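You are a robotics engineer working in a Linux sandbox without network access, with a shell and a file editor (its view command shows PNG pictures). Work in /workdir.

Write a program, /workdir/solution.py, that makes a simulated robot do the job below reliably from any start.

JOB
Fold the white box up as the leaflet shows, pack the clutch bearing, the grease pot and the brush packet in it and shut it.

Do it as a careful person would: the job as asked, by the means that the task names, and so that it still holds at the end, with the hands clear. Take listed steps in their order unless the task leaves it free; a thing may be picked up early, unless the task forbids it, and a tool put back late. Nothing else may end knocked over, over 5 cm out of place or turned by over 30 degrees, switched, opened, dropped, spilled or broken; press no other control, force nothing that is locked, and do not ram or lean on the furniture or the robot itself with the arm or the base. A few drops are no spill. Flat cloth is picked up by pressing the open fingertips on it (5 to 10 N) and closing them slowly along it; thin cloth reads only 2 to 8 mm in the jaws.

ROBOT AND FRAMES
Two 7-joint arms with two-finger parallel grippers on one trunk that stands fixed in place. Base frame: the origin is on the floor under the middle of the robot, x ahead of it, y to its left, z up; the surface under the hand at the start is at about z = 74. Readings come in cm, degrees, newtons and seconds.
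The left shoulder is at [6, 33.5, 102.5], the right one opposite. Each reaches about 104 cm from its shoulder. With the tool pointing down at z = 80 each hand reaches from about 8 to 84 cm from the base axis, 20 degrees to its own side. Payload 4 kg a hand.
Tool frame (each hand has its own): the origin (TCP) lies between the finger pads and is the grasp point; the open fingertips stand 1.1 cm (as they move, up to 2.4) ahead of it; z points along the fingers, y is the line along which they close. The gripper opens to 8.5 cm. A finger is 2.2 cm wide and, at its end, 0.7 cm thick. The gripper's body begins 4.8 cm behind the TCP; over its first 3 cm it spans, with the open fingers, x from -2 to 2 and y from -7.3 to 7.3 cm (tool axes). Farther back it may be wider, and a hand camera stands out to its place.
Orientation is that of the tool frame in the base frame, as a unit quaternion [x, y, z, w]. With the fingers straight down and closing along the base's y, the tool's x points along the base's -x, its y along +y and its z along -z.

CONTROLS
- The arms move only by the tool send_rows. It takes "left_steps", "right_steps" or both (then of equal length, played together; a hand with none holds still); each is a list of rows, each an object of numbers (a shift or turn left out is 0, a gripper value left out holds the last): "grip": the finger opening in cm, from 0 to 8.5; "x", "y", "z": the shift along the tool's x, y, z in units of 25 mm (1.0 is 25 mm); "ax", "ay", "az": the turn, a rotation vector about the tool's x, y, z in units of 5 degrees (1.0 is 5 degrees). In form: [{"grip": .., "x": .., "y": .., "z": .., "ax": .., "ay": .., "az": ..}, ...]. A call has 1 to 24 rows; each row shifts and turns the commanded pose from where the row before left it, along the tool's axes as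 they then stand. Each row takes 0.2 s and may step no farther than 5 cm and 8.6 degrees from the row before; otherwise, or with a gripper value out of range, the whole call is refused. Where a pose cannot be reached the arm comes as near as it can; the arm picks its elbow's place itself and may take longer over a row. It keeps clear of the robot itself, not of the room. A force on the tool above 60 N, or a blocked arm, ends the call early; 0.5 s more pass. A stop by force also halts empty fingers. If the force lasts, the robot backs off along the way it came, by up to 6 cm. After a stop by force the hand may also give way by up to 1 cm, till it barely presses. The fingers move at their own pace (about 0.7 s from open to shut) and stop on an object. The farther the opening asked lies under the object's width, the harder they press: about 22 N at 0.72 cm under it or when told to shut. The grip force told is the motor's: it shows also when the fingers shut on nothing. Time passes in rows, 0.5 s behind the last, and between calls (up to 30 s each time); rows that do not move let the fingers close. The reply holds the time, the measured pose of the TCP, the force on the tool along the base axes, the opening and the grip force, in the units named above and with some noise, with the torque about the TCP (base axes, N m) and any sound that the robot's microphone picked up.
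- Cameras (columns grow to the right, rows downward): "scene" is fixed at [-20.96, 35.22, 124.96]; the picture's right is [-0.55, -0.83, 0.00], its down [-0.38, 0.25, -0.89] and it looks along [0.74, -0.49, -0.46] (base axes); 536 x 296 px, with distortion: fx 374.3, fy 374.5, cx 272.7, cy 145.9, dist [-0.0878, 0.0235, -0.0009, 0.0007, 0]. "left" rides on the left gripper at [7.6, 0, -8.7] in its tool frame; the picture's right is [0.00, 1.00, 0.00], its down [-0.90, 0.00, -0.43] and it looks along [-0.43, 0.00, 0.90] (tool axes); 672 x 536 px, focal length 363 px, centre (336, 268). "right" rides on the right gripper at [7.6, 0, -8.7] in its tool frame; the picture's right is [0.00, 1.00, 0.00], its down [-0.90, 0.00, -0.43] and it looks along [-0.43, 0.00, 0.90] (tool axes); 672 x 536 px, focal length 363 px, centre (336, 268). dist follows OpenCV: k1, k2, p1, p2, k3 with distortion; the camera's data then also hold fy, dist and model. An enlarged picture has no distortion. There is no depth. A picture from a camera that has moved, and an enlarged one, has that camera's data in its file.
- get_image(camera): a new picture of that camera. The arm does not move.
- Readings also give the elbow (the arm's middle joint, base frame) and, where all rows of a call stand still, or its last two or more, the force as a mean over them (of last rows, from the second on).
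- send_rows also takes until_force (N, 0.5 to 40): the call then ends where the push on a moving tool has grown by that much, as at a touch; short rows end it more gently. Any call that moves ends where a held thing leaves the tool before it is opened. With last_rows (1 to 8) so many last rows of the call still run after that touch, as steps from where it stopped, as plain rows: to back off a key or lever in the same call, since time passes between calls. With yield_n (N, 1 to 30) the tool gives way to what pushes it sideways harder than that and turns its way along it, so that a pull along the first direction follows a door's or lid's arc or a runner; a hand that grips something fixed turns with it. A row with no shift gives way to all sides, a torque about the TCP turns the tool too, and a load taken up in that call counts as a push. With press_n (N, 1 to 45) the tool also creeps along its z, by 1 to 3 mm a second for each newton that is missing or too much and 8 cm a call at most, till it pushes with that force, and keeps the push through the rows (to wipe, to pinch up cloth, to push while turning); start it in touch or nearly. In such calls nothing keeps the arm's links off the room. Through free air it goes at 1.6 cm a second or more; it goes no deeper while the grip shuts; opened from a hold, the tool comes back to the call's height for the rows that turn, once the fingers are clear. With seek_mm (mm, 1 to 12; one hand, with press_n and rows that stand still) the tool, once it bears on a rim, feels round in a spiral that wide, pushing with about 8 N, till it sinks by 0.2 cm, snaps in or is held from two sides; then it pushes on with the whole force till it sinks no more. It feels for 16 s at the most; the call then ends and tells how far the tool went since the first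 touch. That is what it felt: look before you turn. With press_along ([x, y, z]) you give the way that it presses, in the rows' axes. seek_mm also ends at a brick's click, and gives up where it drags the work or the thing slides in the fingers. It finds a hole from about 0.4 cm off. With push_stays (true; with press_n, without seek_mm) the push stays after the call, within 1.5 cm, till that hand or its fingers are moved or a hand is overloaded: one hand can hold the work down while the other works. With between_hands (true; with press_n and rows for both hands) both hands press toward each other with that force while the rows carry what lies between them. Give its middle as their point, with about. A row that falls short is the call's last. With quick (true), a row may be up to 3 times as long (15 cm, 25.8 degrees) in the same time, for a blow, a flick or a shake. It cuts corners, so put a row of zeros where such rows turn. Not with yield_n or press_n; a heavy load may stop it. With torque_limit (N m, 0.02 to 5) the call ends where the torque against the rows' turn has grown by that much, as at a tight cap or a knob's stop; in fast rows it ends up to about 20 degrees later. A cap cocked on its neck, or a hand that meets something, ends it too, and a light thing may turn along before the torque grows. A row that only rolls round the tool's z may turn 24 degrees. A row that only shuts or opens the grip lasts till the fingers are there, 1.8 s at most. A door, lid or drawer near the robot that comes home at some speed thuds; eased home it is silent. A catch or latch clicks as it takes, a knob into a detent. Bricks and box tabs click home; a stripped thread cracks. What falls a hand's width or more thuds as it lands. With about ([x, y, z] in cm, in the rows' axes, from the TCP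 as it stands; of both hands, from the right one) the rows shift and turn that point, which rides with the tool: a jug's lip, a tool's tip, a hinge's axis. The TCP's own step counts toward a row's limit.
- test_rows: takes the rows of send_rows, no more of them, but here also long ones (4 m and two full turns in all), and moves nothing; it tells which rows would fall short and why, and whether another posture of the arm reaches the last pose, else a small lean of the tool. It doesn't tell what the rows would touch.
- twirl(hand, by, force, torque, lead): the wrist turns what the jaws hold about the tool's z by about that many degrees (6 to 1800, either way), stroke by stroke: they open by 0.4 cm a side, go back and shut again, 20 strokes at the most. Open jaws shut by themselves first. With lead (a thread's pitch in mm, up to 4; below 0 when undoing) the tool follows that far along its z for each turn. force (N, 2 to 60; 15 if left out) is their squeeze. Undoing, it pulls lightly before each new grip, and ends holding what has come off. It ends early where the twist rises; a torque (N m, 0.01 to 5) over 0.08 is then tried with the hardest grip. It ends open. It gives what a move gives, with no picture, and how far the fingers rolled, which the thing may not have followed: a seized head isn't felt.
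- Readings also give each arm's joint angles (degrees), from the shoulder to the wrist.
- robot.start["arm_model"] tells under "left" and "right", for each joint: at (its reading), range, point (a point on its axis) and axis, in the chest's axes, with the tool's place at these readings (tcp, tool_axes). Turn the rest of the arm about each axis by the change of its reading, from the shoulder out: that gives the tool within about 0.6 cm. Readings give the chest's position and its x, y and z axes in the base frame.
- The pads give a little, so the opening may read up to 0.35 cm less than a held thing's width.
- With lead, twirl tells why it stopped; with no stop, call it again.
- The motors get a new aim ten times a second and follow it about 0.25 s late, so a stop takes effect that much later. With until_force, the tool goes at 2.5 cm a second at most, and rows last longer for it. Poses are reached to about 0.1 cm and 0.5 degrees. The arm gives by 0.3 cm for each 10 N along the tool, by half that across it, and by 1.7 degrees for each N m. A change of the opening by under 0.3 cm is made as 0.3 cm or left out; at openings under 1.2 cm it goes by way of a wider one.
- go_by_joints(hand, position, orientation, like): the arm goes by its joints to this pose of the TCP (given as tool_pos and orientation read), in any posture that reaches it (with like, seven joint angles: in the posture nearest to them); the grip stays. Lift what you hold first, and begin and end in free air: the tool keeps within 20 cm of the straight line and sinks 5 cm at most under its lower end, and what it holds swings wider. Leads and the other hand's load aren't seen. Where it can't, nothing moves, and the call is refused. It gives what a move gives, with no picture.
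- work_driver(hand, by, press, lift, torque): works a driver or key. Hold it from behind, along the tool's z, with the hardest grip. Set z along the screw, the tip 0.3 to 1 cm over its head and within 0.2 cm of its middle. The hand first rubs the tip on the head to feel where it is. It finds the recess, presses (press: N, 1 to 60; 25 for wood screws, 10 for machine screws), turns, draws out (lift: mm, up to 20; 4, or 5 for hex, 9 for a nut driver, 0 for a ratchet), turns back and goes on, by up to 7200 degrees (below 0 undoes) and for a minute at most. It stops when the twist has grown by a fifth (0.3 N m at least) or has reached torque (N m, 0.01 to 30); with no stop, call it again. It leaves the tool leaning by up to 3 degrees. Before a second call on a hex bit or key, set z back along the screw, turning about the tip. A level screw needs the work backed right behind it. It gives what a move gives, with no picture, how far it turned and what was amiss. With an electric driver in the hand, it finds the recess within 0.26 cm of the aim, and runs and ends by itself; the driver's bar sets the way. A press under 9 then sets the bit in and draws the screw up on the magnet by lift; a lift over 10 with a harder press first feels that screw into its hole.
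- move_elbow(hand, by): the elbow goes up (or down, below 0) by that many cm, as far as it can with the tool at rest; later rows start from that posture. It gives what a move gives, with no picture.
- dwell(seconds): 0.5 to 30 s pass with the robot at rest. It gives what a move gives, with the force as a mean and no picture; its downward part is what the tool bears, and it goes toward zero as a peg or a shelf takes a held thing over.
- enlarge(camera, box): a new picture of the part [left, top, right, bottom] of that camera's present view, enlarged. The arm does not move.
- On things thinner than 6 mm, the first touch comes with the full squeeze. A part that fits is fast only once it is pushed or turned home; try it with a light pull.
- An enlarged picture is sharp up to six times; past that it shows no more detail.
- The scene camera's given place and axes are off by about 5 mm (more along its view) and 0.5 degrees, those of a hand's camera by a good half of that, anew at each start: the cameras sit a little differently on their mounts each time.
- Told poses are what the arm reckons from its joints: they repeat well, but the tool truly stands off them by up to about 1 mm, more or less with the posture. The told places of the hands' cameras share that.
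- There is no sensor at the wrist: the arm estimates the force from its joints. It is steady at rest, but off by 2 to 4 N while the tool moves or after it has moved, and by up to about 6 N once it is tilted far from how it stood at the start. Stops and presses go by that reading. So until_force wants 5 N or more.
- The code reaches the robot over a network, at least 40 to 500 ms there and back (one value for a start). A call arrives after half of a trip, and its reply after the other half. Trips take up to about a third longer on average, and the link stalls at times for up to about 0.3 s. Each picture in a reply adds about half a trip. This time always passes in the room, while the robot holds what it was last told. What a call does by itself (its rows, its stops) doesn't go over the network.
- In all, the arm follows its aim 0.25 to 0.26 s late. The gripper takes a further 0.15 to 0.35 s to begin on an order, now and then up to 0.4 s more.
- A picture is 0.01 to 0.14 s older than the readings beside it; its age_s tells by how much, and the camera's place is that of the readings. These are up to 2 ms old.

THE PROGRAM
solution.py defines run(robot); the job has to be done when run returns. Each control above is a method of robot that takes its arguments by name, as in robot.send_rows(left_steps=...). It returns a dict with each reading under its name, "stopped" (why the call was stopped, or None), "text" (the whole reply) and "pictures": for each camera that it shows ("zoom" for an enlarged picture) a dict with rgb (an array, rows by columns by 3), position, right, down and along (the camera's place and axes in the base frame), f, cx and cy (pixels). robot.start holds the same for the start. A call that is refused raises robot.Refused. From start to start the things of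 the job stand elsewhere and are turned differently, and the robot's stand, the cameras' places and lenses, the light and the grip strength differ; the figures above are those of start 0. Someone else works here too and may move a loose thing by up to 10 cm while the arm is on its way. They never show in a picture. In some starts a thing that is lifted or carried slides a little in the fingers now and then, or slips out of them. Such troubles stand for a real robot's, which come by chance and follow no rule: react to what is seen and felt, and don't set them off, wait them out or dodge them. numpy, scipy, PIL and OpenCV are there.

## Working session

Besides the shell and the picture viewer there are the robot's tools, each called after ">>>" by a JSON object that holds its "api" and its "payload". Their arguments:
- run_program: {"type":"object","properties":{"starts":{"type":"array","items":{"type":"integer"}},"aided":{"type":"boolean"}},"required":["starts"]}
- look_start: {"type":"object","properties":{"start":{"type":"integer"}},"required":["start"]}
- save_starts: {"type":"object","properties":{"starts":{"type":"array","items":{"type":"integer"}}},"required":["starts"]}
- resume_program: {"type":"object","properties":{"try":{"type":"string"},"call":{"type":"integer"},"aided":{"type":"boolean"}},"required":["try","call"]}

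Start 0 reads:
time: 0.0
left_tool_pos: [51.08, 18.52, 103.71]
left_orientation: [0.0, 1.0, 0.0, 0.0]
left_ft_force: [0.0, 0.0, 0.0]
left_ft_torque: [0.0, 0.0, 0.0]
left_finger_gap: 8.53
left_grasp_force: 0.1
left_joint angles: [-5.3, 27.8, -37.6, 77.6, 16.8, 80.1, 148.0]
left_elbow: [25.13, 35.49, 139.89]
right_tool_pos: [49.54, -22.34, 99.14]
right_orientation: [0.0, 1.0, 0.0, 0.001]
right_ft_force: [0.0, 0.0, 0.0]
right_ft_torque: [0.0, 0.0, 0.0]
right_finger_gap: 8.53
right_grasp_force: 0.1
right_joint angles: [-23.4, 34.3, -61.3, 88.5, 30.7, 75.5, 138.6]
right_elbow: [27.0, -43.01, 137.58]
chest position: [0.01, 0.0, 102.48]
chest axes: [[1.0, 0.0004, 0.0], [-0.0004, 1.0, 0.0], [0.0, 0.0, 1.0]]
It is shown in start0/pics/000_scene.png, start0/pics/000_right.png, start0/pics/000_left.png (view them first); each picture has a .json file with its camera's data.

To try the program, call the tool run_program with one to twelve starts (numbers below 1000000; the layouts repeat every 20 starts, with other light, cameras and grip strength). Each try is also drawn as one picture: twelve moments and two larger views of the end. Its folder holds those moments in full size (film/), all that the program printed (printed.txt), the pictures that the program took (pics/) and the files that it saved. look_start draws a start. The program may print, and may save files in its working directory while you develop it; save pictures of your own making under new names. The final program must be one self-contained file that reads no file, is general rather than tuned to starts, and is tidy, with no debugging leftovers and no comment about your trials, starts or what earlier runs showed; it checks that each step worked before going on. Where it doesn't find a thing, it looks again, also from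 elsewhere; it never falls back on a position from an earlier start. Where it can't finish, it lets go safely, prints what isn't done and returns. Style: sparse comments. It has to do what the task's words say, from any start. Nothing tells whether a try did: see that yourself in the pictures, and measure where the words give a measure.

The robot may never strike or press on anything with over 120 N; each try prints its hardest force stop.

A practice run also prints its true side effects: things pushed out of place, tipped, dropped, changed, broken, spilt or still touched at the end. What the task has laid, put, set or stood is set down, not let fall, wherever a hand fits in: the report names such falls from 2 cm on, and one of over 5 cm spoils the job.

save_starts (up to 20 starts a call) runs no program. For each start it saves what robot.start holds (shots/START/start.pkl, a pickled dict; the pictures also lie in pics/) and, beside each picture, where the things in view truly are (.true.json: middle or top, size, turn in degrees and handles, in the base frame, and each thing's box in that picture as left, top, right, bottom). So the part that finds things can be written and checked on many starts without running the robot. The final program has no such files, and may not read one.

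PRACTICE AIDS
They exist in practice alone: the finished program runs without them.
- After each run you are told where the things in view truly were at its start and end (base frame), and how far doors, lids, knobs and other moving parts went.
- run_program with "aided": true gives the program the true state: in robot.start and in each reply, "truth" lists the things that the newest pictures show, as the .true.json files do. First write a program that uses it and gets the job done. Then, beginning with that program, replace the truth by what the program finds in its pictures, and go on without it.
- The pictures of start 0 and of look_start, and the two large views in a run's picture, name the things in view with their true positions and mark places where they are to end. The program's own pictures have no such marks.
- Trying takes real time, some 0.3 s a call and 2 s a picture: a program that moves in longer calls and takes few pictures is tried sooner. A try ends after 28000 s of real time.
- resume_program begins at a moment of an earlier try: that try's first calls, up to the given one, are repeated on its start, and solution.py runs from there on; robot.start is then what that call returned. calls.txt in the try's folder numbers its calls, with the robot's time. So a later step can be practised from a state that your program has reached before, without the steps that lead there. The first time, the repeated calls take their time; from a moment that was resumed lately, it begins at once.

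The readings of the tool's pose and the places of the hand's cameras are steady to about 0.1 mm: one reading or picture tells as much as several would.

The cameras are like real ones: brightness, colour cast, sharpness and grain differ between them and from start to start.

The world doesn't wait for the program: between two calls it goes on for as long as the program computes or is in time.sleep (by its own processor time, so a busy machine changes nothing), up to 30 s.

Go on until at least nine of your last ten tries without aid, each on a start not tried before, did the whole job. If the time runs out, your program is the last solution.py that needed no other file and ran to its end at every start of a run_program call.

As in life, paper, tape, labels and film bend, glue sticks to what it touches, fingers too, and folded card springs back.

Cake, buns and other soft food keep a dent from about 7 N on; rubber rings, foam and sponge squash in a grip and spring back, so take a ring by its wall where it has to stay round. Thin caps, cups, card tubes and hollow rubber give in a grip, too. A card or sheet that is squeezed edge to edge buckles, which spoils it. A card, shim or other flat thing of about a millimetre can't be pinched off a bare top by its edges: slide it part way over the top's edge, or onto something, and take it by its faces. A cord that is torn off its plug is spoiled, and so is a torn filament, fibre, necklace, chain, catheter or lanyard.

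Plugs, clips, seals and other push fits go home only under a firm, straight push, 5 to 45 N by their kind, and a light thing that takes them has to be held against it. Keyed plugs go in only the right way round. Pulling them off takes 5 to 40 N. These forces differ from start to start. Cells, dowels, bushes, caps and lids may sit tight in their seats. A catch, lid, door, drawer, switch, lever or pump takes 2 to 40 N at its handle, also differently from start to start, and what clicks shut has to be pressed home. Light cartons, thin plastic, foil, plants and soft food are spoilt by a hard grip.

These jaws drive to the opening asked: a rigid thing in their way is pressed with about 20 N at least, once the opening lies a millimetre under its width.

```bash
cd /workdir; ls -laR . | head -50; cat start0/pics/*.json
```

```text
.:
total 16
drwxr-xr-x  4 agent agent 4096 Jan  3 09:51 .
drwxr-xr-x 22 root  root  4096 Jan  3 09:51 ..
drwxr-xr-x  2 agent agent 4096 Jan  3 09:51 pics
drwxr-xr-x  3 agent agent 4096 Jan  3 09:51 start0

./pics:
total 8
drwxr-xr-x 2 agent agent 4096 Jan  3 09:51 .
drwxr-xr-x 4 agent agent 4096 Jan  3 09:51 ..

./start0:
total 12
drwxr-xr-x 3 agent agent 4096 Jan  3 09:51 .
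drwxr-xr-x 4 agent agent 4096 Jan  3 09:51 ..
drwxr-xr-x 2 agent agent 4096 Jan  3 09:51 pics

./start0/pics:
total 1112
drwxr-xr-x 2 agent agent   4096 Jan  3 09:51 .
drwxr-xr-x 3 agent agent   4096 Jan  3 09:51 ..
-rw-r--r-- 1 agent agent    193 Jan  1  1970 000_left.json
-rw-r--r-- 1 agent agent 431231 Jan  1  1970 000_left.png
-rw-r--r-- 1 agent agent    193 Jan  1  1970 000_right.json
-rw-r--r-- 1 agent agent 417082 Jan  1  1970 000_right.png
-rw-r--r-- 1 agent agent    275 Jan  1  1970 000_scene.json
-rw-r--r-- 1 agent agent 263286 Jan  1  1970 000_scene.png
{"position": [43.65, 18.49, 112.38], "right": [0.0002, 1.0, 0.0015], "down": [0.9025, -0.0008, 0.4307], "along": [0.4307, 0.0012, -0.9025], "f": 363.1, "cx": 336.0, "cy": 268.0, "age_s": 0.042}{"position": [41.92, -22.26, 107.73], "right": [0.0004, 1.0, 0.0019], "down": [0.9012, -0.0012, 0.4334], "along": [0.4334, 0.0016, -0.9012], "f": 363.1, "cx": 336.0, "cy": 268.0, "age_s": 0.03}{"position": [-20.96, 35.22, 124.96], "right": [-0.5502, -0.835, 0.0], "down": [-0.3802, 0.2505, -0.8904], "along": [0.7435, -0.4899, -0.4552], "f": 374.3, "cx": 272.7, "cy": 145.9, "fy": 374.5, "dist": [-0.0878, 0.0235, -0.0009, 0.0007, 0], "model": "radial", "age_s": 0.09}
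```

View /workdir/start0/pics/000_scene.png

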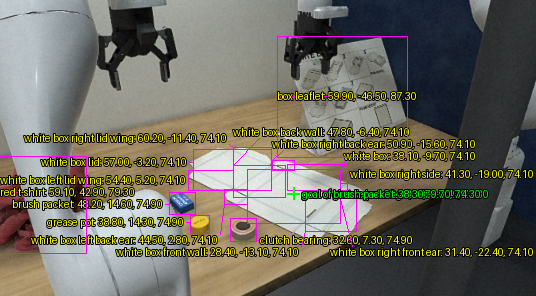

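View /workdir/start0/pics/000_right.png

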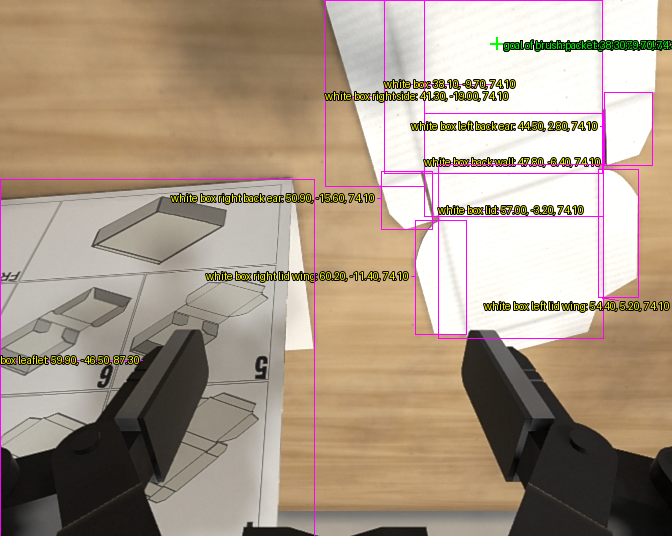

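View /workdir/start0/pics/000_left.png

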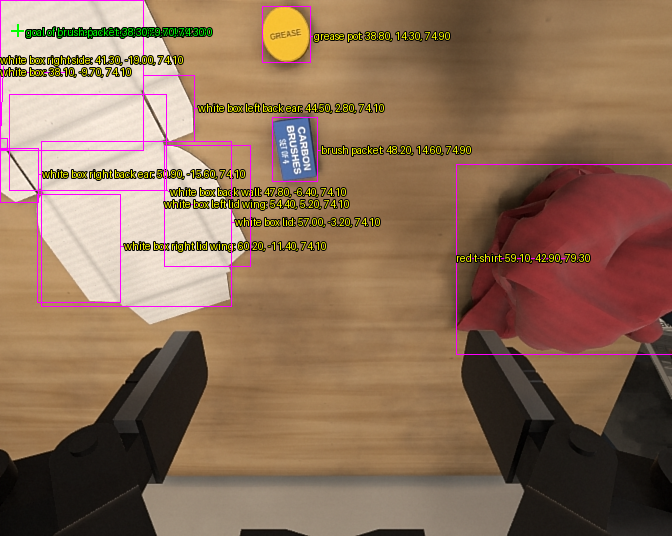

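>>> {"api": "save_starts", "payload": {"starts": [0,1,2,3,4,5,6,7,8,9,10,11,12,13,14,15,16,17,18,19]}}

```text
shots/0: start.pkl, pics/000_scene.true.json, pics/000_right.true.json, pics/000_left.true.json
shots/1: start.pkl, pics/000_scene.true.json, pics/000_right.true.json, pics/000_left.true.json
shots/2: start.pkl, pics/000_scene.true.json, pics/000_right.true.json, pics/000_left.true.json
shots/3: start.pkl, pics/000_scene.true.json, pics/000_right.true.json, pics/000_left.true.json
shots/4: start.pkl, pics/000_scene.true.json, pics/000_right.true.json, pics/000_left.true.json
shots/5: start.pkl, pics/000_scene.true.json, pics/000_right.true.json, pics/000_left.true.json
shots/6: start.pkl, pics/000_scene.true.json, pics/000_right.true.json, pics/000_left.true.json
shots/7: start.pkl, pics/000_scene.true.json, pics/000_right.true.json, pics/000_left.true.json
shots/8: start.pkl, pics/000_scene.true.json, pics/000_right.true.json, pics/000_left.true.json
shots/9: start.pkl, pics/000_scene.true.json, pics/000_right.true.json, pics/000_left.true.json
shots/10: start.pkl, pics/000_scene.true.json, pics/000_right.true.json, pics/000_left.true.json
shots/11: start.pkl, pics/000_scene.true.json, pics/000_right.true.json, pics/000_left.true.json
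shots/12: start.pkl, pics/000_scene.true.json, pics/000_right.true.json, pics/000_left.true.json
shots/13: start.pkl, pics/000_scene.true.json, pics/000_right.true.json, pics/000_left.true.json
shots/14: start.pkl, pics/000_scene.true.json, pics/000_right.true.json, pics/000_left.true.json
shots/15: start.pkl, pics/000_scene.true.json, pics/000_right.true.json, pics/000_left.true.json
shots/16: start.pkl, pics/000_scene.true.json, pics/000_right.true.json, pics/000_left.true.json
shots/17: start.pkl, pics/000_scene.true.json, pics/000_right.true.json, pics/000_left.true.json
shots/18: start.pkl, pics/000_scene.true.json, pics/000_right.true.json, pics/000_left.true.json
shots/19: start.pkl, pics/000_scene.true.json, pics/000_right.true.json, pics/000_left.true.json
```

```bash
cd /workdir; ls -R shots | head -30; nproc; free -g; python3 -c "import numpy, scipy, cv2, PIL; print(numpy.__version__, scipy.__version__, cv2.__version__)"; pip list 2>/dev/null
```

```text
shots:
0
1
10
11
12
13
14
15
16
17
18
19
2
3
4
5
6
7
8
9

shots/0:
pics
start.pkl

shots/0/pics:
000_left.json
000_left.png
000_left.true.json
2
               total        used        free      shared  buff/cache   available
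Mem:               3           0           3           0           0           3
Swap:              0           0           0
2.3.5 1.16.1 4.12.0
```

```bash
cd /workdir; cat shots/0/pics/000_scene.true.json; echo; python3 -c "
import pickle
d=pickle.load(open('shots/0/start.pkl','rb'))
for k,v in d.items():
    if k=='pictures':
        for c,p in v.items(): print(c,{a:(b if a!='rgb' else b.shape) for a,b in p.items()})
    else: print(k,v)
"
```

```text
{"time_s": 0.0, "things": [{"name": "white box", "centre": [38.1, -9.7, 74.1], "size": [15.3, 16.3, 0.3], "yaw": -71.0, "tilt": 0, "foot_top_z": [74.0, 74.3], "box": [247, 169, 340, 223]}, {"name": "clutch bearing", "centre": [32.6, 7.3, 74.9], "size": [5.2, 5.2, 1.8], "yaw": -85.0, "tilt": 0, "foot_top_z": [74.0, 75.8], "box": [230, 218, 256, 241]}, {"name": "white box inside", "top": [38.3, -9.7, 74.3], "size": [12.6, 12.6], "yaw": -71.0}, {"name": "grease pot", "centre": [38.8, 14.3, 74.9], "size": [4.0, 4.0, 1.8], "yaw": 98.0, "tilt": 0, "foot_top_z": [74.0, 75.8], "box": [190, 215, 209, 233]}, {"name": "brush packet", "centre": [48.2, 14.6, 74.9], "size": [5.5, 3.4, 1.8], "yaw": 7.0, "tilt": 0, "foot_top_z": [74.0, 75.8], "box": [169, 192, 195, 214]}, {"name": "white box right back ear", "centre": [50.9, -15.6, 74.1], "handles": [[52.5, -14.6, 74.1]], "moves": "turns", "axis": [0.33, -0.94, 0.0], "pivot": [48.7, -16.4, 74.1], "now": 0.0, "shut_open": [90.0, 0.0], "box": [272, 160, 294, 170]}, {"name": "white box right side", "centre": [41.3, -19.0, 74.1], "moves": "turns", "axis": [-0.94, -0.33, 0.0], "pivot": [40.6, -17.0, 74.1], "now": 0.0, "shut_open": [90.0, 0.0], "box": [287, 164, 347, 190]}, {"name": "white box right lid wing", "centre": [60.2, -11.4, 74.1], "handles": [[61.4, -12.0, 74.1]], "moves": "turns",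 "axis": [-0.94, -0.33, 0.0], "pivot": [59.4, -10.0, 74.1], "now": 0.0, "shut_open": [90.0, 0.0], "box": [233, 147, 271, 165]}, {"name": "white box back wall", "centre": [47.8, -6.4, 74.1], "moves": "turns", "axis": [0.33, -0.94, 0.0], "pivot": [45.8, -7.1, 74.1], "now": -0.0, "shut_open": [90.0, 0.0], "box": [233, 165, 285, 197]}, {"name": "white box right front ear", "centre": [31.4, -22.4, 74.1], "handles": [[29.4, -22.6, 74.1]], "moves": "turns", "axis": [-0.33, 0.94, 0.0], "pivot": [33.9, -21.6, 74.1], "now": -0.0, "shut_open": [90.0, 0.0], "box": [340, 183, 365, 198]}, {"name": "box leaflet", "centre": [59.9, -46.5, 87.3], "size": [42.0, 19.3, 26.5], "yaw": -86.0, "tilt": 0, "foot_top_z": [74.0, 100.5], "box": [277, 36, 407, 157]}, {"name": "white box lid", "centre": [57.0, -3.2, 74.1], "moves": "turns", "axis": [0.33, -0.94, 0.0], "pivot": [49.8, -5.7, 74.1], "now": 0.0, "shut_open": [90.0, 0.0], "box": [193, 149, 271, 190]}, {"name": "white box left lid wing", "centre": [54.4, 5.2, 74.1], "handles": [[54.9, 6.5, 74.1]], "moves": "turns", "axis": [0.94, 0.33, 0.0], "pivot": [54.7, 3.6, 74.1], "now": 0.0, "shut_open": [90.0, 0.0], "box": [188, 170, 233, 190]}, {"name": "white box front wall", "centre": [28.4, -13.1, 74.1], "moves": "turns", "axis": [-0.33, 0.94, 0.0], "pivot": [30.4, -12.4, 74.1], "now": -0.0, "shut_open": [90.0, 0.0], "box": [305, 191, 356, 231]}, {"name": "white box left back ear", "centre": [44.5, 2.8, 74.1], "handles": [[46.5, 2.6, 74.1]], "moves": "turns", "axis": [0.33, -0.94, 0.0], "pivot": [42.3, 2.1, 74.1], "now": 0.0, "shut_open": [90.0, 0.0], "box": [224, 189, 247, 204]}, {"name": "red t-shirt", "centre": [59.1, 42.9, 79.3], "corners": [[55.3, 54.4, 75.5], [51.1, 34.1, 85.7], [68.7, 32.7, 76.2], [67.6, 54.7, 74.4]], "top_z": 90.1, "own_corners":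 [[68.5, 40.2, 74.2], [63.7, 42.1, 74.1], [68.9, 51.1, 75.3], [66.9, 47.7, 74.4]], "lies_open": 0.11, "neck": [56.6, 42.7, 83.3], "box": [-7, 156, 86, 253]}]}
stopped None
text time: 0.0
left_tool_pos: [51.08, 18.52, 103.71]
left_orientation: [0.0, 1.0, 0.0, 0.0]
left_ft_force: [0.0, 0.0, 0.0]
left_ft_torque: [0.0, 0.0, 0.0]
left_finger_gap: 8.53
left_grasp_force: 0.1
left_joint angles: [-5.3, 27.8, -37.6, 77.6, 16.8, 80.1, 148.0]
left_elbow: [25.13, 35.49, 139.89]
right_tool_pos: [49.54, -22.34, 99.14]
right_orientation: [0.0, 1.0, 0.0, 0.001]
right_ft_force: [0.0, 0.0, 0.0]
right_ft_torque: [0.0, 0.0, 0.0]
right_finger_gap: 8.53
right_grasp_force: 0.1
right_joint angles: [-23.4, 34.3, -61.3, 88.5, 30.7, 75.5, 138.6]
right_elbow: [27.0, -43.01, 137.58]
chest position: [0.01, 0.0, 102.48]
chest axes: [[1.0, 0.0004, 0.0], [-0.0004, 1.0, 0.0], [0.0, 0.0, 1.0]]
time 0.0
left_tool_pos [51.08, 18.52, 103.71]
left_orientation [0.0, 1.0, 0.0, 0.0]
left_ft_force [0.0, 0.0, 0.0]
left_ft_torque [0.0, 0.0, 0.0]
left_finger_gap 8.53
left_grasp_force 0.1
left_joint angles [-5.3, 27.8, -37.6, 77.6, 16.8, 80.1, 148.0]
left_elbow [25.13, 35.49, 139.89]
right_tool_pos [49.54, -22.34, 99.14]
right_orientation [0.0, 1.0, 0.0, 0.001]
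right_ft_force [0.0, 0.0, 0.0]
right_ft_torque [0.0, 0.0, 0.0]
right_finger_gap 8.53
right_grasp_force 0.1
right_joint angles [-23.4, 34.3, -61.3, 88.5, 30.7, 75.5, 138.6]
right_elbow [27.0, -43.01, 137.58]
chest position [0.01, 0.0, 102.48]
chest axes [[1.0, 0.0004, 0.0], [-0.0004, 1.0, 0.0], [0.0, 0.0, 1.0]]
scene {'position': array([-20.96,  35.22, 124.96]), 'right': array([-0.5502, -0.835 ,  0.    ]), 'down': array([-0.3802,  0.2505, -0.8904]), 'along': array([ 0.7435, -0.4899, -0.4552]), 'f': 374.3, 'cx': 272.7, 'cy': 145.9, 'fy': 374.5, 'dist': array([-0.0878,  0.0235, -0.0009,  0.0007,  0.    ]), 'model': 'radial', 'age_s': 0.09, 'rgb': (296, 536, 3)}
right {'position': array([ 41.92, -22.26, 107.73]), 'right': array([4.0e-04, 1.0e+00, 1.9e-03]), 'down': array([ 0.9012, -0.0012,  0.4334]), 'along': array([ 0.4334,  0.0016, -0.9012]), 'f': 363.1, 'cx': 336.0, 'cy': 268.0, 'age_s': 0.03, 'rgb': (536, 672, 3)}
left {'position': array([ 43.65,  18.49, 112.38]), 'right': array([2.0e-04, 1.0e+00, 1.5e-03]), 'down': array([ 9.025e-01, -8.000e-04,  4.307e-01]), 'along': array([ 0.4307,  0.0012, -0.9025]), 'f': 363.1, 'cx': 336.0, 'cy': 268.0, 'age_s': 0.042, 'rgb': (536, 672, 3)}
arm_model {'left': {'at': [-5.32, 27.8, -37.64, 77.65, 16.78, 80.14, 148.04], 'range': [[-175.0, 175.0], [-126.0, 126.0], [-175.0, 175.0], [2.0, 145.0], [-175.0, 175.0], [-117.0, 117.0], [-175.0, 175.0]], 'point': [[6.0, 33.0, -12.84], [5.95, 33.54, 0.0], [15.66, 35.08, 18.61], [25.13, 35.45, 37.4], [42.26, 24.05, 34.01], [51.11, 18.52, 32.19], [51.09, 18.5, 15.44]], 'axis': [[0.0, 0.0, -1.0], [-0.0927, 0.9957, 0.0], [0.4644, 0.0432, 0.8846], [0.4645, 0.8385, -0.2848], [0.8359, -0.5213, -0.1716], [0.5291, 0.8486, -0.0004], [-0.0005, -0.0002, -1.0]], 'slides': [False, False, False, False, False, False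, False], 'tcp': [51.08, 18.5, 1.24], 'tool_axes': [[-1.0, -0.0003, 0.0005], [-0.0003, 1.0, -0.0002], [-0.0005, -0.0002, -1.0]]}, 'right': {'at': [-23.41, 34.26, -61.3, 88.48, 30.71, 75.52, 138.56], 'range': [[-175.0, 175.0], [-126.0, 126.0], [-175.0, 175.0], [2.0, 145.0], [-175.0, 175.0], [-117.0, 117.0], [-175.0, 175.0]], 'point': [[6.0, -33.0, -12.84], [5.79, -33.49, 0.0], [16.4, -38.78, 17.39], [26.97, -43.03, 35.09], [41.8, -29.2, 30.23], [49.48, -22.4, 27.6], [49.51, -22.37, 10.86]], 'axis': [[0.0, 0.0, 1.0], [0.3974, 0.9177, 0.0], [-0.5166, 0.2237, -0.8265], [-0.4745, 0.7288, 0.4938], [-0.7262, -0.6411, 0.2483], [-0.662, 0.7495, -0.001], [-0.0021, -0.0005, 1.0]], 'slides': [False, False, False, False, False, False, False], 'tcp': [49.54, -22.37, -3.35], 'tool_axes': [[-1.0, -0.0001, -0.0021], [-0.0001, 1.0, 0.0005], [0.0021, 0.0005, -1.0]]}}
```

```bash
cd /workdir; mkdir -p tmp; python3 -c "
from PIL import Image
for part in range(2):
    W=Image.new('RGB',(536*3,296*4))
    for i in range(10):
        im=Image.open(f'shots/{i+10*part}/pics/000_scene.png'); W.paste(im,((i%3)*536,(i//3)*296))
    W.save(f'tmp/scenes{part}.png')
"
```

```text
(no output)
```

View /workdir/tmp/scenes0.png

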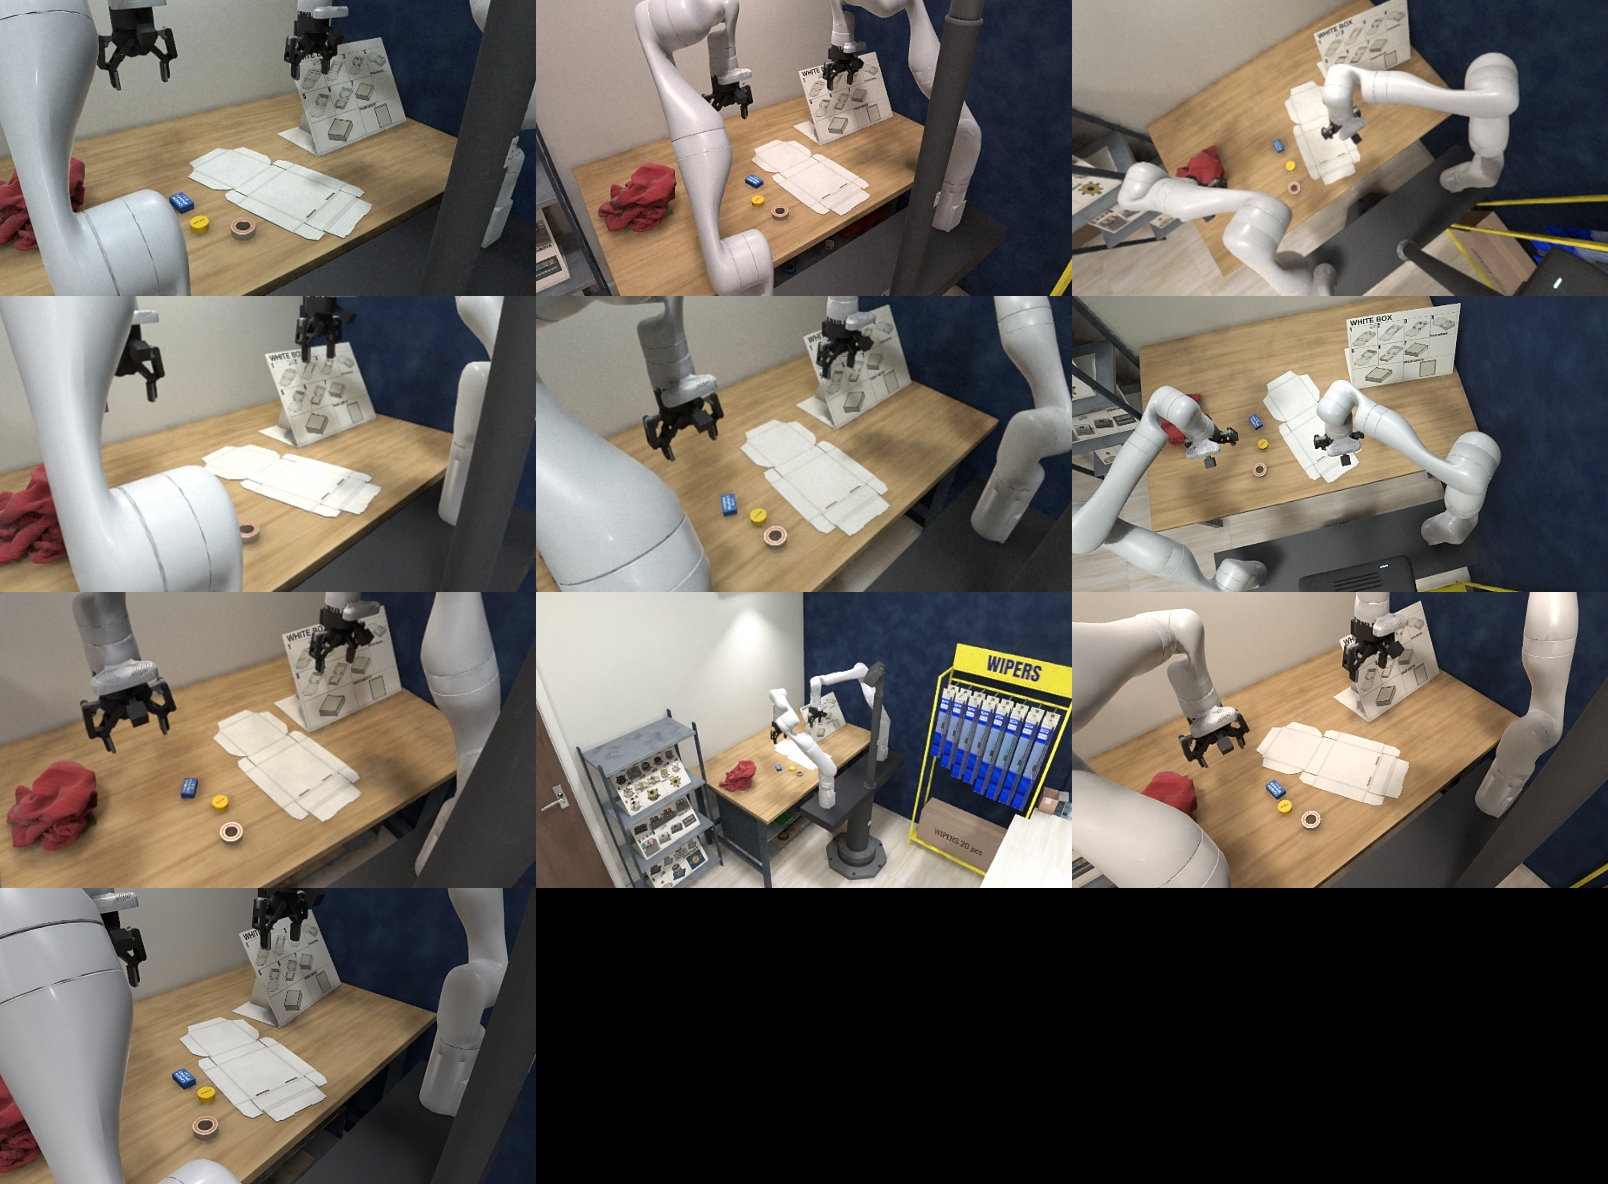

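View /workdir/tmp/scenes1.png

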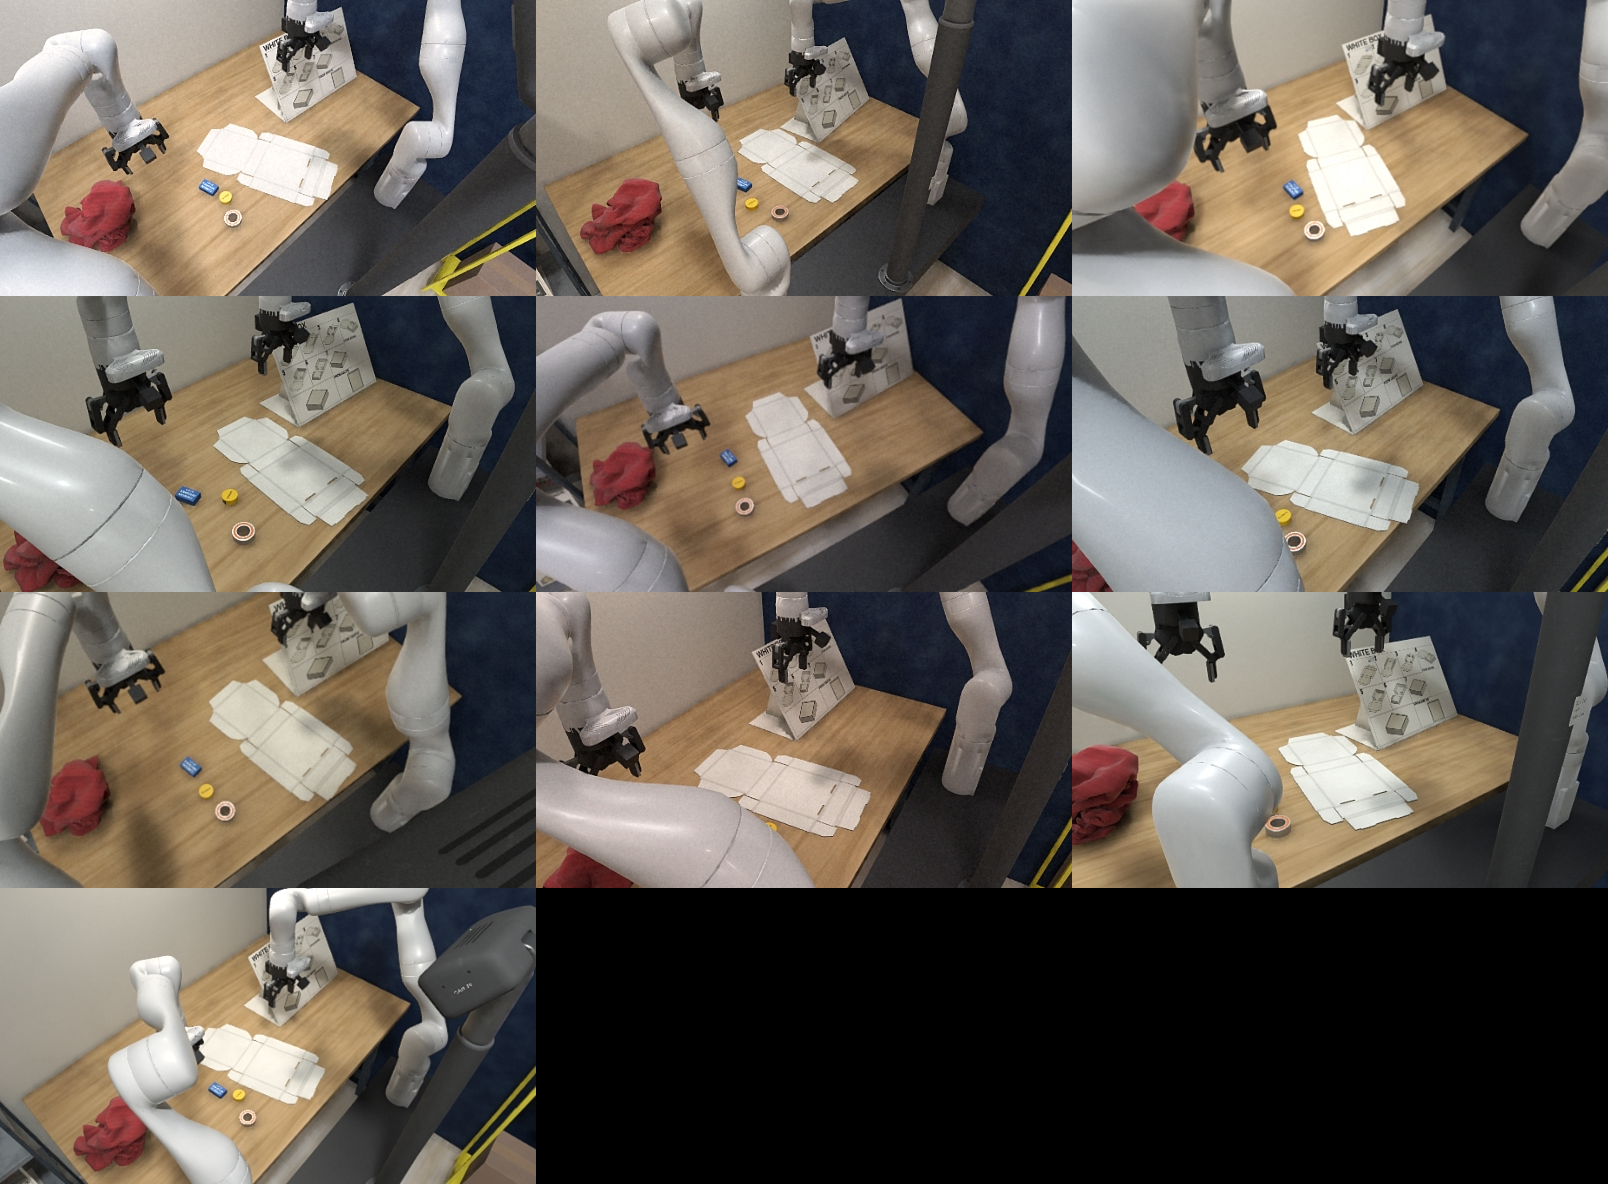

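```bash
cd /workdir; cat > tmp/ls.py <<'E'
import json,pickle
for s in range(20):
    T={}
    for c in ['scene','left','right']:
        for t in json.load(open(f'shots/{s}/pics/000_{c}.true.json'))['things']:
            T[t['name']]=t
    d=pickle.load(open(f'shots/{s}/start.pkl','rb'))
    print(s,'chest',d['chest position'],'L',d['left_tool_pos'],'R',d['right_tool_pos'])
    for n,t in T.items():
        if n.startswith('white box ') and n!='white box inside': continue
        print('    ',n,t.get('centre',t.get('top')),t.get('size'),t.get('yaw'))
    print('    parts', sorted(n[10:] for n in T if n.startswith('white box ')) if s<3 else len([n for n in T if n.startswith('white box ')]), 'lid', T.get('white box lid',{}).get('centre'))
E
python3 tmp/ls.py
```

```text
0 chest [0.01, 0.0, 102.48] L [51.08, 18.52, 103.71] R [49.54, -22.34, 99.14]
     white box [38.1, -9.7, 74.1] [15.3, 16.3, 0.3] -71.0
     clutch bearing [32.6, 7.3, 74.9] [5.2, 5.2, 1.8] -85.0
     white box inside [38.3, -9.7, 74.3] [12.6, 12.6] -71.0
     grease pot [38.8, 14.3, 74.9] [4.0, 4.0, 1.8] 98.0
     brush packet [48.2, 14.6, 74.9] [5.5, 3.4, 1.8] 7.0
     box leaflet [59.9, -46.5, 87.3] [42.0, 19.3, 26.5] -86.0
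     red t-shirt [59.1, 42.9, 79.3] None None
    parts ['back wall', 'front wall', 'inside', 'left back ear', 'left lid wing', 'lid', 'right back ear', 'right front ear', 'right lid wing', 'right side'] lid [57.0, -3.2, 74.1]
1 chest [0.03, 0.0, 102.48] L [53.32, 10.64, 102.26] R [55.83, -34.02, 100.94]
     white box [43.5, -15.5, 74.1] [15.3, 16.3, 0.3] -86.0
     clutch bearing [37.6, 4.8, 74.9] [5.2, 5.2, 1.8] -81.0
     white box inside [43.7, -15.4, 74.3] [12.6, 12.6] -86.0
     grease pot [46.2, 7.5, 74.9] [4.0, 4.0, 1.8] 108.0
     brush packet [55.8, 3.2, 74.9] [5.5, 3.4, 1.8] 14.0
     box leaflet [70.0, -51.3, 87.3] [42.0, 19.3, 26.5] -91.0
     red t-shirt [64.1, 37.9, 79.3] None None
    parts ['back wall', 'inside', 'left back ear', 'left lid wing', 'left side', 'lid', 'right back ear', 'right front ear', 'right lid wing', 'right side'] lid [63.5, -13.9, 74.1]
2 chest [0.02, 0.0, 102.5] L [51.9, 45.0, 98.5] R [45.82, -3.88, 97.92]
     white box [50.9, 1.6, 74.1] [15.3, 16.3, 0.3] -103.0
     clutch bearing [42.1, 23.7, 74.9] [5.2, 5.2, 1.8] -65.0
     white box inside [51.0, 1.6, 74.3] [12.6, 12.6] -103.0
     grease pot [51.1, 19.9, 74.9] [4.0, 4.0, 1.8] 121.0
     brush packet [61.9, 19.5, 74.9] [5.5, 3.4, 1.8] -6.0
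     red t-shirt [69.1, 52.9, 79.3] None None
    parts ['back wall', 'front wall', 'inner wall', 'inside', 'left back ear', 'left front ear', 'left side', 'right back ear', 'right front ear', 'right side', 'wall top'] lid None
3 chest [-0.0, 0.02, 102.48] L [51.84, 16.26, 99.89] R [45.32, -30.04, 103.48]
     white box [39.9, -20.8, 74.1] [15.3, 16.3, 0.3] -78.0
     clutch bearing [32.6, 4.5, 74.9] [5.2, 5.2, 1.8] -89.0
     white box inside [40.0, -20.8, 74.3] [12.6, 12.6] -78.0
     grease pot [43.4, 2.1, 74.9] [4.0, 4.0, 1.8] 73.0
     brush packet [50.6, 1.4, 74.9] [5.5, 3.4, 1.8] -24.0
     red t-shirt [59.1, 32.9, 79.3] None None
    parts 11 lid [59.4, -16.5, 74.1]
4 chest [0.0, 0.0, 102.5] L [52.2, 15.08, 98.59] R [55.18, -29.81, 97.27]
     white box [43.9, -13.9, 74.1] [15.3, 16.3, 0.3] -93.0
     clutch bearing [38.2, 7.2, 74.9] [5.2, 5.2, 1.8] -96.0
     white box inside [44.1, -13.9, 74.3] [12.6, 12.6] -93.0
     grease pot [45.5, 6.6, 74.9] [4.0, 4.0, 1.8] 104.0
     brush packet [53.5, 9.8, 74.9] [5.5, 3.4, 1.8] -26.0
     box leaflet [66.8, -53.1, 87.3] [42.0, 19.3, 26.5] -89.0
     red t-shirt [64.1, 38.0, 79.3] None None
    parts 10 lid [63.9, -15.1, 74.1]
5 chest [0.01, -0.02, 102.47] L [44.79, 30.73, 104.4] R [37.25, -5.38, 104.01]
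     white box [50.3, -0.1, 74.1] [15.3, 16.3, 0.3] -69.0
     clutch bearing [42.5, 24.4, 74.9] [5.2, 5.2, 1.8] -94.0
     white box inside [50.5, -0.1, 74.3] [12.6, 12.6] -69.0
     grease pot [52.2, 21.6, 74.9] [4.0, 4.0, 1.8] 123.0
     brush packet [62.1, 22.9, 74.9] [5.5, 3.4, 1.8] 20.0
    parts 12 lid None
6 chest [0.01, -0.0, 102.49] L [44.33, 12.16, 105.09] R [49.54, -36.6, 102.49]
     white box [47.5, -25.3, 74.1] [15.3, 16.3, 0.3] -83.0
     clutch bearing [37.9, -0.4, 74.9] [5.2, 5.2, 1.8] -84.0
     white box inside [47.6, -25.3, 74.3] [12.6, 12.6] -83.0
     grease pot [47.3, -2.1, 74.9] [4.0, 4.0, 1.8] 101.0
     brush packet [56.1, 2.4, 74.9] [5.5, 3.4, 1.8] -34.0
     box leaflet [68.4, -58.0, 87.3] [42.0, 19.3, 26.5] -88.0
    parts 11 lid [67.3, -22.7, 74.1]
7 chest [-0.01, 0.01, 102.49] L [42.3, 34.17, 107.84] R [45.59, -5.74, 100.86]
     white box [47.4, -0.3, 74.1] [15.3, 16.3, 0.3] -91.0
     clutch bearing [38.8, 20.5, 74.9] [5.2, 5.2, 1.8] -108.0
     white box inside [47.6, -0.3, 74.3] [12.6, 12.6] -91.0
     grease pot [46.3, 19.7, 74.9] [4.0, 4.0, 1.8] 86.0
     brush packet [54.8, 24.9, 74.9] [5.5, 3.4, 1.8] -33.0
    parts 12 lid None
8 chest [-0.01, 0.01, 102.46] L [49.24, 22.89, 97.57] R [43.06, -16.12, 106.52]
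     white box [42.1, -10.0, 74.1] [15.3, 16.3, 0.3] -59.0
     clutch bearing [33.3, 11.1, 74.9] [5.2, 5.2, 1.8] -103.0
     white box inside [42.3, -9.9, 74.3] [12.6, 12.6] -59.0
     grease pot [41.3, 14.5, 74.9] [4.0, 4.0, 1.8] 82.0
     brush packet [48.2, 13.5, 74.9] [5.5, 3.4, 1.8] 6.0
     red t-shirt [59.1, 42.9, 79.3] None None
    parts 11 lid [59.3, 0.3, 74.1]
9 chest [0.0, -0.01, 102.48] L [51.86, 16.26, 103.65] R [42.35, -17.98, 106.83]
     white box [44.1, -13.1, 74.1] [15.3, 16.3, 0.3] -102.0
     clutch bearing [37.6, 9.2, 74.9] [5.2, 5.2, 1.8] -110.0
     white box inside [44.3, -13.1, 74.3] [12.6, 12.6] -102.0
     grease pot [45.7, 2.5, 74.9] [4.0, 4.0, 1.8] 78.0
     brush packet [54.4, 2.5, 74.9] [5.5, 3.4, 1.8] -6.0
     red t-shirt [64.1, 37.9, 79.3] None None
    parts 11 lid None
10 chest [-0.0, 0.02, 102.47] L [50.68, 19.62, 99.19] R [45.97, -29.02, 105.66]
     white box [36.8, -16.1, 74.1] [15.3, 16.3, 0.3] -65.0
     clutch bearing [33.6, 8.7, 74.9] [5.2, 5.2, 1.8] -105.0
     white box inside [37.0, -16.1, 74.3] [12.6, 12.6] -65.0
     grease pot [40.6, 6.0, 74.9] [4.0, 4.0, 1.8] 90.0
     brush packet [47.3, 7.8, 74.9] [5.5, 3.4, 1.8] 18.0
     red t-shirt [59.1, 37.9, 79.3] None None
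     box leaflet [58.6, -51.8, 87.3] [42.0, 19.3, 26.5] -93.0
    parts 10 lid [55.0, -7.6, 74.1]
11 chest [-0.0, 0.01, 102.49] L [51.49, 17.52, 103.05] R [53.81, -23.5, 97.85]
     white box [41.9, -14.4, 74.1] [15.3, 16.3, 0.3] -87.0
     clutch bearing [32.0, 7.1, 74.9] [5.2, 5.2, 1.8] -94.0
     white box inside [42.1, -14.3, 74.3] [12.6, 12.6] -87.0
     grease pot [41.0, 10.9, 74.9] [4.0, 4.0, 1.8] 93.0
     brush packet [50.4, 7.6, 74.9] [5.5, 3.4, 1.8] 14.0
     box leaflet [63.3, -46.9, 87.3] [42.0, 19.3, 26.5] -79.0
    parts 11 lid [61.9, -13.2, 74.1]
12 chest [0.0, 0.0, 102.48] L [47.81, 25.8, 107.08] R [44.75, -10.44, 106.81]
     white box [50.3, -3.6, 74.1] [15.3, 16.3, 0.3] -108.0
     clutch bearing [42.9, 15.3, 74.9] [5.2, 5.2, 1.8] -119.0
     white box inside [50.4, -3.7, 74.3] [12.6, 12.6] -108.0
     grease pot [50.8, 15.9, 74.9] [4.0, 4.0, 1.8] 67.0
     brush packet [58.0, 12.7, 74.9] [5.5, 3.4, 1.8] 4.0
    parts 12 lid None
13 chest [-0.02, -0.01, 102.47] L [49.18, 23.19, 102.33] R [51.72, -16.66, 99.36]
     white box [37.2, -10.8, 74.1] [15.3, 16.3, 0.3] -95.0
     clutch bearing [34.0, 13.2, 74.9] [5.2, 5.2, 1.8] -80.0
     white box inside [37.3, -10.8, 74.3] [12.6, 12.6] -95.0
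     grease pot [44.4, 8.0, 74.9] [4.0, 4.0, 1.8] 117.0
     brush packet [52.4, 15.0, 74.9] [5.5, 3.4, 1.8] 19.0
     red t-shirt [59.1, 42.9, 79.3] None None
    parts 11 lid [57.1, -12.4, 74.1]
14 chest [0.02, -0.0, 102.47] L [49.29, 30.94, 98.83] R [44.46, -11.64, 104.57]
     white box [46.1, 0.1, 74.1] [15.3, 16.3, 0.3] -92.0
     clutch bearing [38.1, 23.7, 74.9] [5.2, 5.2, 1.8] -54.0
     white box inside [46.3, 0.1, 74.3] [12.6, 12.6] -92.0
     grease pot [46.5, 22.3, 74.9] [4.0, 4.0, 1.8] 89.0
     brush packet [57.1, 21.8, 74.9] [5.5, 3.4, 1.8] 11.0
     red t-shirt [64.1, 52.9, 79.3] None None
    parts 11 lid None
15 chest [-0.0, 0.01, 102.48] L [43.43, 15.09, 106.91] R [50.23, -20.78, 100.09]
     white box [40.6, -13.5, 74.1] [15.3, 16.3, 0.3] -71.0
     clutch bearing [38.1, 9.3, 74.9] [5.2, 5.2, 1.8] -92.0
     white box inside [40.8, -13.5, 74.3] [12.6, 12.6] -71.0
     grease pot [45.6, 6.0, 74.9] [4.0, 4.0, 1.8] 90.0
     brush packet [52.8, 7.4, 74.9] [5.5, 3.4, 1.8] -13.0
    parts 12 lid [59.5, -7.0, 74.1]
16 chest [0.02, -0.0, 102.46] L [54.15, 5.54, 107.33] R [51.5, -35.75, 102.87]
     white box [37.0, -25.9, 74.1] [15.3, 16.3, 0.3] -78.0
     clutch bearing [32.8, 1.6, 74.9] [5.2, 5.2, 1.8] -63.0
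     white box inside [37.1, -25.9, 74.3] [12.6, 12.6] -78.0
     grease pot [40.6, 2.7, 74.9] [4.0, 4.0, 1.8] 86.0
     brush packet [49.7, 2.4, 74.9] [5.5, 3.4, 1.8] 14.0
     box leaflet [60.0, -58.5, 87.3] [42.0, 19.3, 26.5] -91.0
    parts 11 lid [56.5, -21.7, 74.1]
17 chest [0.01, -0.0, 102.47] L [58.3, 28.55, 97.62] R [50.58, -19.98, 101.91]
     white box [41.7, -8.6, 74.1] [15.3, 16.3, 0.3] -84.0
     white box inside [41.8, -8.6, 74.3] [12.6, 12.6] -84.0
     grease pot [40.7, 7.5, 74.9] [4.0, 4.0, 1.8] 93.0
     brush packet [48.6, 11.3, 74.9] [5.5, 3.4, 1.8] -16.0
     red t-shirt [59.1, 42.9, 79.3] None None
    parts 12 lid [61.6, -6.6, 74.1]
18 chest [-0.01, 0.01, 102.48] L [47.74, 26.07, 103.39] R [44.36, -12.24, 105.12]
     white box [40.5, -6.1, 74.1] [15.3, 16.3, 0.3] -99.0
     clutch bearing [33.6, 16.2, 74.9] [5.2, 5.2, 1.8] -96.0
     white box inside [40.6, -6.2, 74.3] [12.6, 12.6] -99.0
     grease pot [40.8, 14.9, 74.9] [4.0, 4.0, 1.8] 99.0
     brush packet [50.0, 16.6, 74.9] [5.5, 3.4, 1.8] 8.0
     red t-shirt [59.1, 47.9, 79.3] None None
    parts 11 lid [60.2, -9.2, 74.1]
19 chest [0.01, -0.01, 102.48] L [51.79, 16.34, 101.05] R [49.46, -22.48, 100.23]
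     white box [46.3, -14.6, 74.1] [15.3, 16.3, 0.3] -76.0
     clutch bearing [38.7, 7.0, 74.9] [5.2, 5.2, 1.8] -75.0
     white box inside [46.4, -14.5, 74.3] [12.6, 12.6] -76.0
     grease pot [46.7, 2.6, 74.9] [4.0, 4.0, 1.8] 90.0
     brush packet [53.7, 5.7, 74.9] [5.5, 3.4, 1.8] 4.0
     red t-shirt [64.1, 38.0, 79.3] None None
    parts 11 lid None
```

```bash
cd /workdir; mkdir -p dev; cat > dev/base.py <<'E'
import numpy as np
from scipy.spatial.transform import Rotation as Rot

A = np.array
DOWN = A([[-1., 0, 0], [0, 1, 0], [0, 0, -1]])

def unit(v):
    v = A(v, float)
    return v / np.linalg.norm(v)

def rot(axis, deg):
    return Rot.from_rotvec(unit(axis) * np.radians(deg)).as_matrix()

def frame(z, x=None, y=None):
    z = unit(z)
    if x is not None:
        y = unit(np.cross(z, x))
    else:
        y = unit(A(y, float) - z * np.dot(y, z))
    return np.column_stack([np.cross(y, z), y, z])

class Arms:
    def __init__(s, robot):
        s.r = robot
        s.last = robot.start
        s.cmd = {}
        for h in ('left', 'right'):
            s.cmd[h] = s.pose(h)
    def pose(s, h):
        return A(s.last[h + '_tool_pos'], float), Rot.from_quat(s.last[h + '_orientation']).as_matrix()
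    def rows(s, h, p, R, n=None, grip=None, step=4.0, turn=8.0):
        p0, R0 = s.cmd[h]
        rv = Rot.from_matrix(R0.T @ R).as_rotvec()
        if n is None:
            n = int(max(1, np.ceil(np.linalg.norm(p - p0) / step), np.ceil(np.degrees(np.linalg.norm(rv)) / turn)))
        out = []
        for i in range(n):
            Ri = R0 @ Rot.from_rotvec(rv * i / n).as_matrix()
            d = Ri.T @ (p - p0) / n / 2.5
            a = np.degrees(rv) / n / 5
            row = dict(x=d[0], y=d[1], z=d[2], ax=a[0], ay=a[1], az=a[2])
            if grip is not None:
                row['grip'] = grip
            out.append({k: float(v) for k, v in row.items()})
        return out
    def go(s, h, p, R, grip=None, **kw):
        p = A(p, float)
        rows = s.rows(h, p, R, grip=grip)
        for i in range(0, len(rows), 24):
            s.last = s.r.send_rows(**{h + '_steps': rows[i:i + 24]}, **kw)
        s.cmd[h] = (p, R)
        return s.last
E
cat > dev/e1.py <<'E'
from PIL import Image
def run(robot):
    a = Arms(robot)
    R = rot([0,1,0], -45) @ DOWN
    o = a.go('right', [38, -46, 97], R, grip=8.5)
    print(o['text']); print(o.keys(), o['pictures'].keys())
    o = robot.get_image(camera='right')
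    print(o['text'])
    o = a.go('right', [30, -44, 97], R)
    o = robot.get_image(camera='right')
    o = robot.enlarge(camera='right', box=[0,0,336,268])
    print(o['text'], {k:(v if k!='rgb' else v.shape) for k,v in o['pictures']['zoom'].items()})
    o = robot.enlarge(camera='right', box=[336,0,672,268])
    o = a.go('right', [55, -8, 100], DOWN)
    o = robot.get_image(camera='right')
    o = a.go('right', [40, -8, 100], DOWN)
    o = robot.get_image(camera='right')
    print(robot.start.get('truth'))
E
cat dev/base.py dev/e1.py > solution.py
```

```text
(no output)
```

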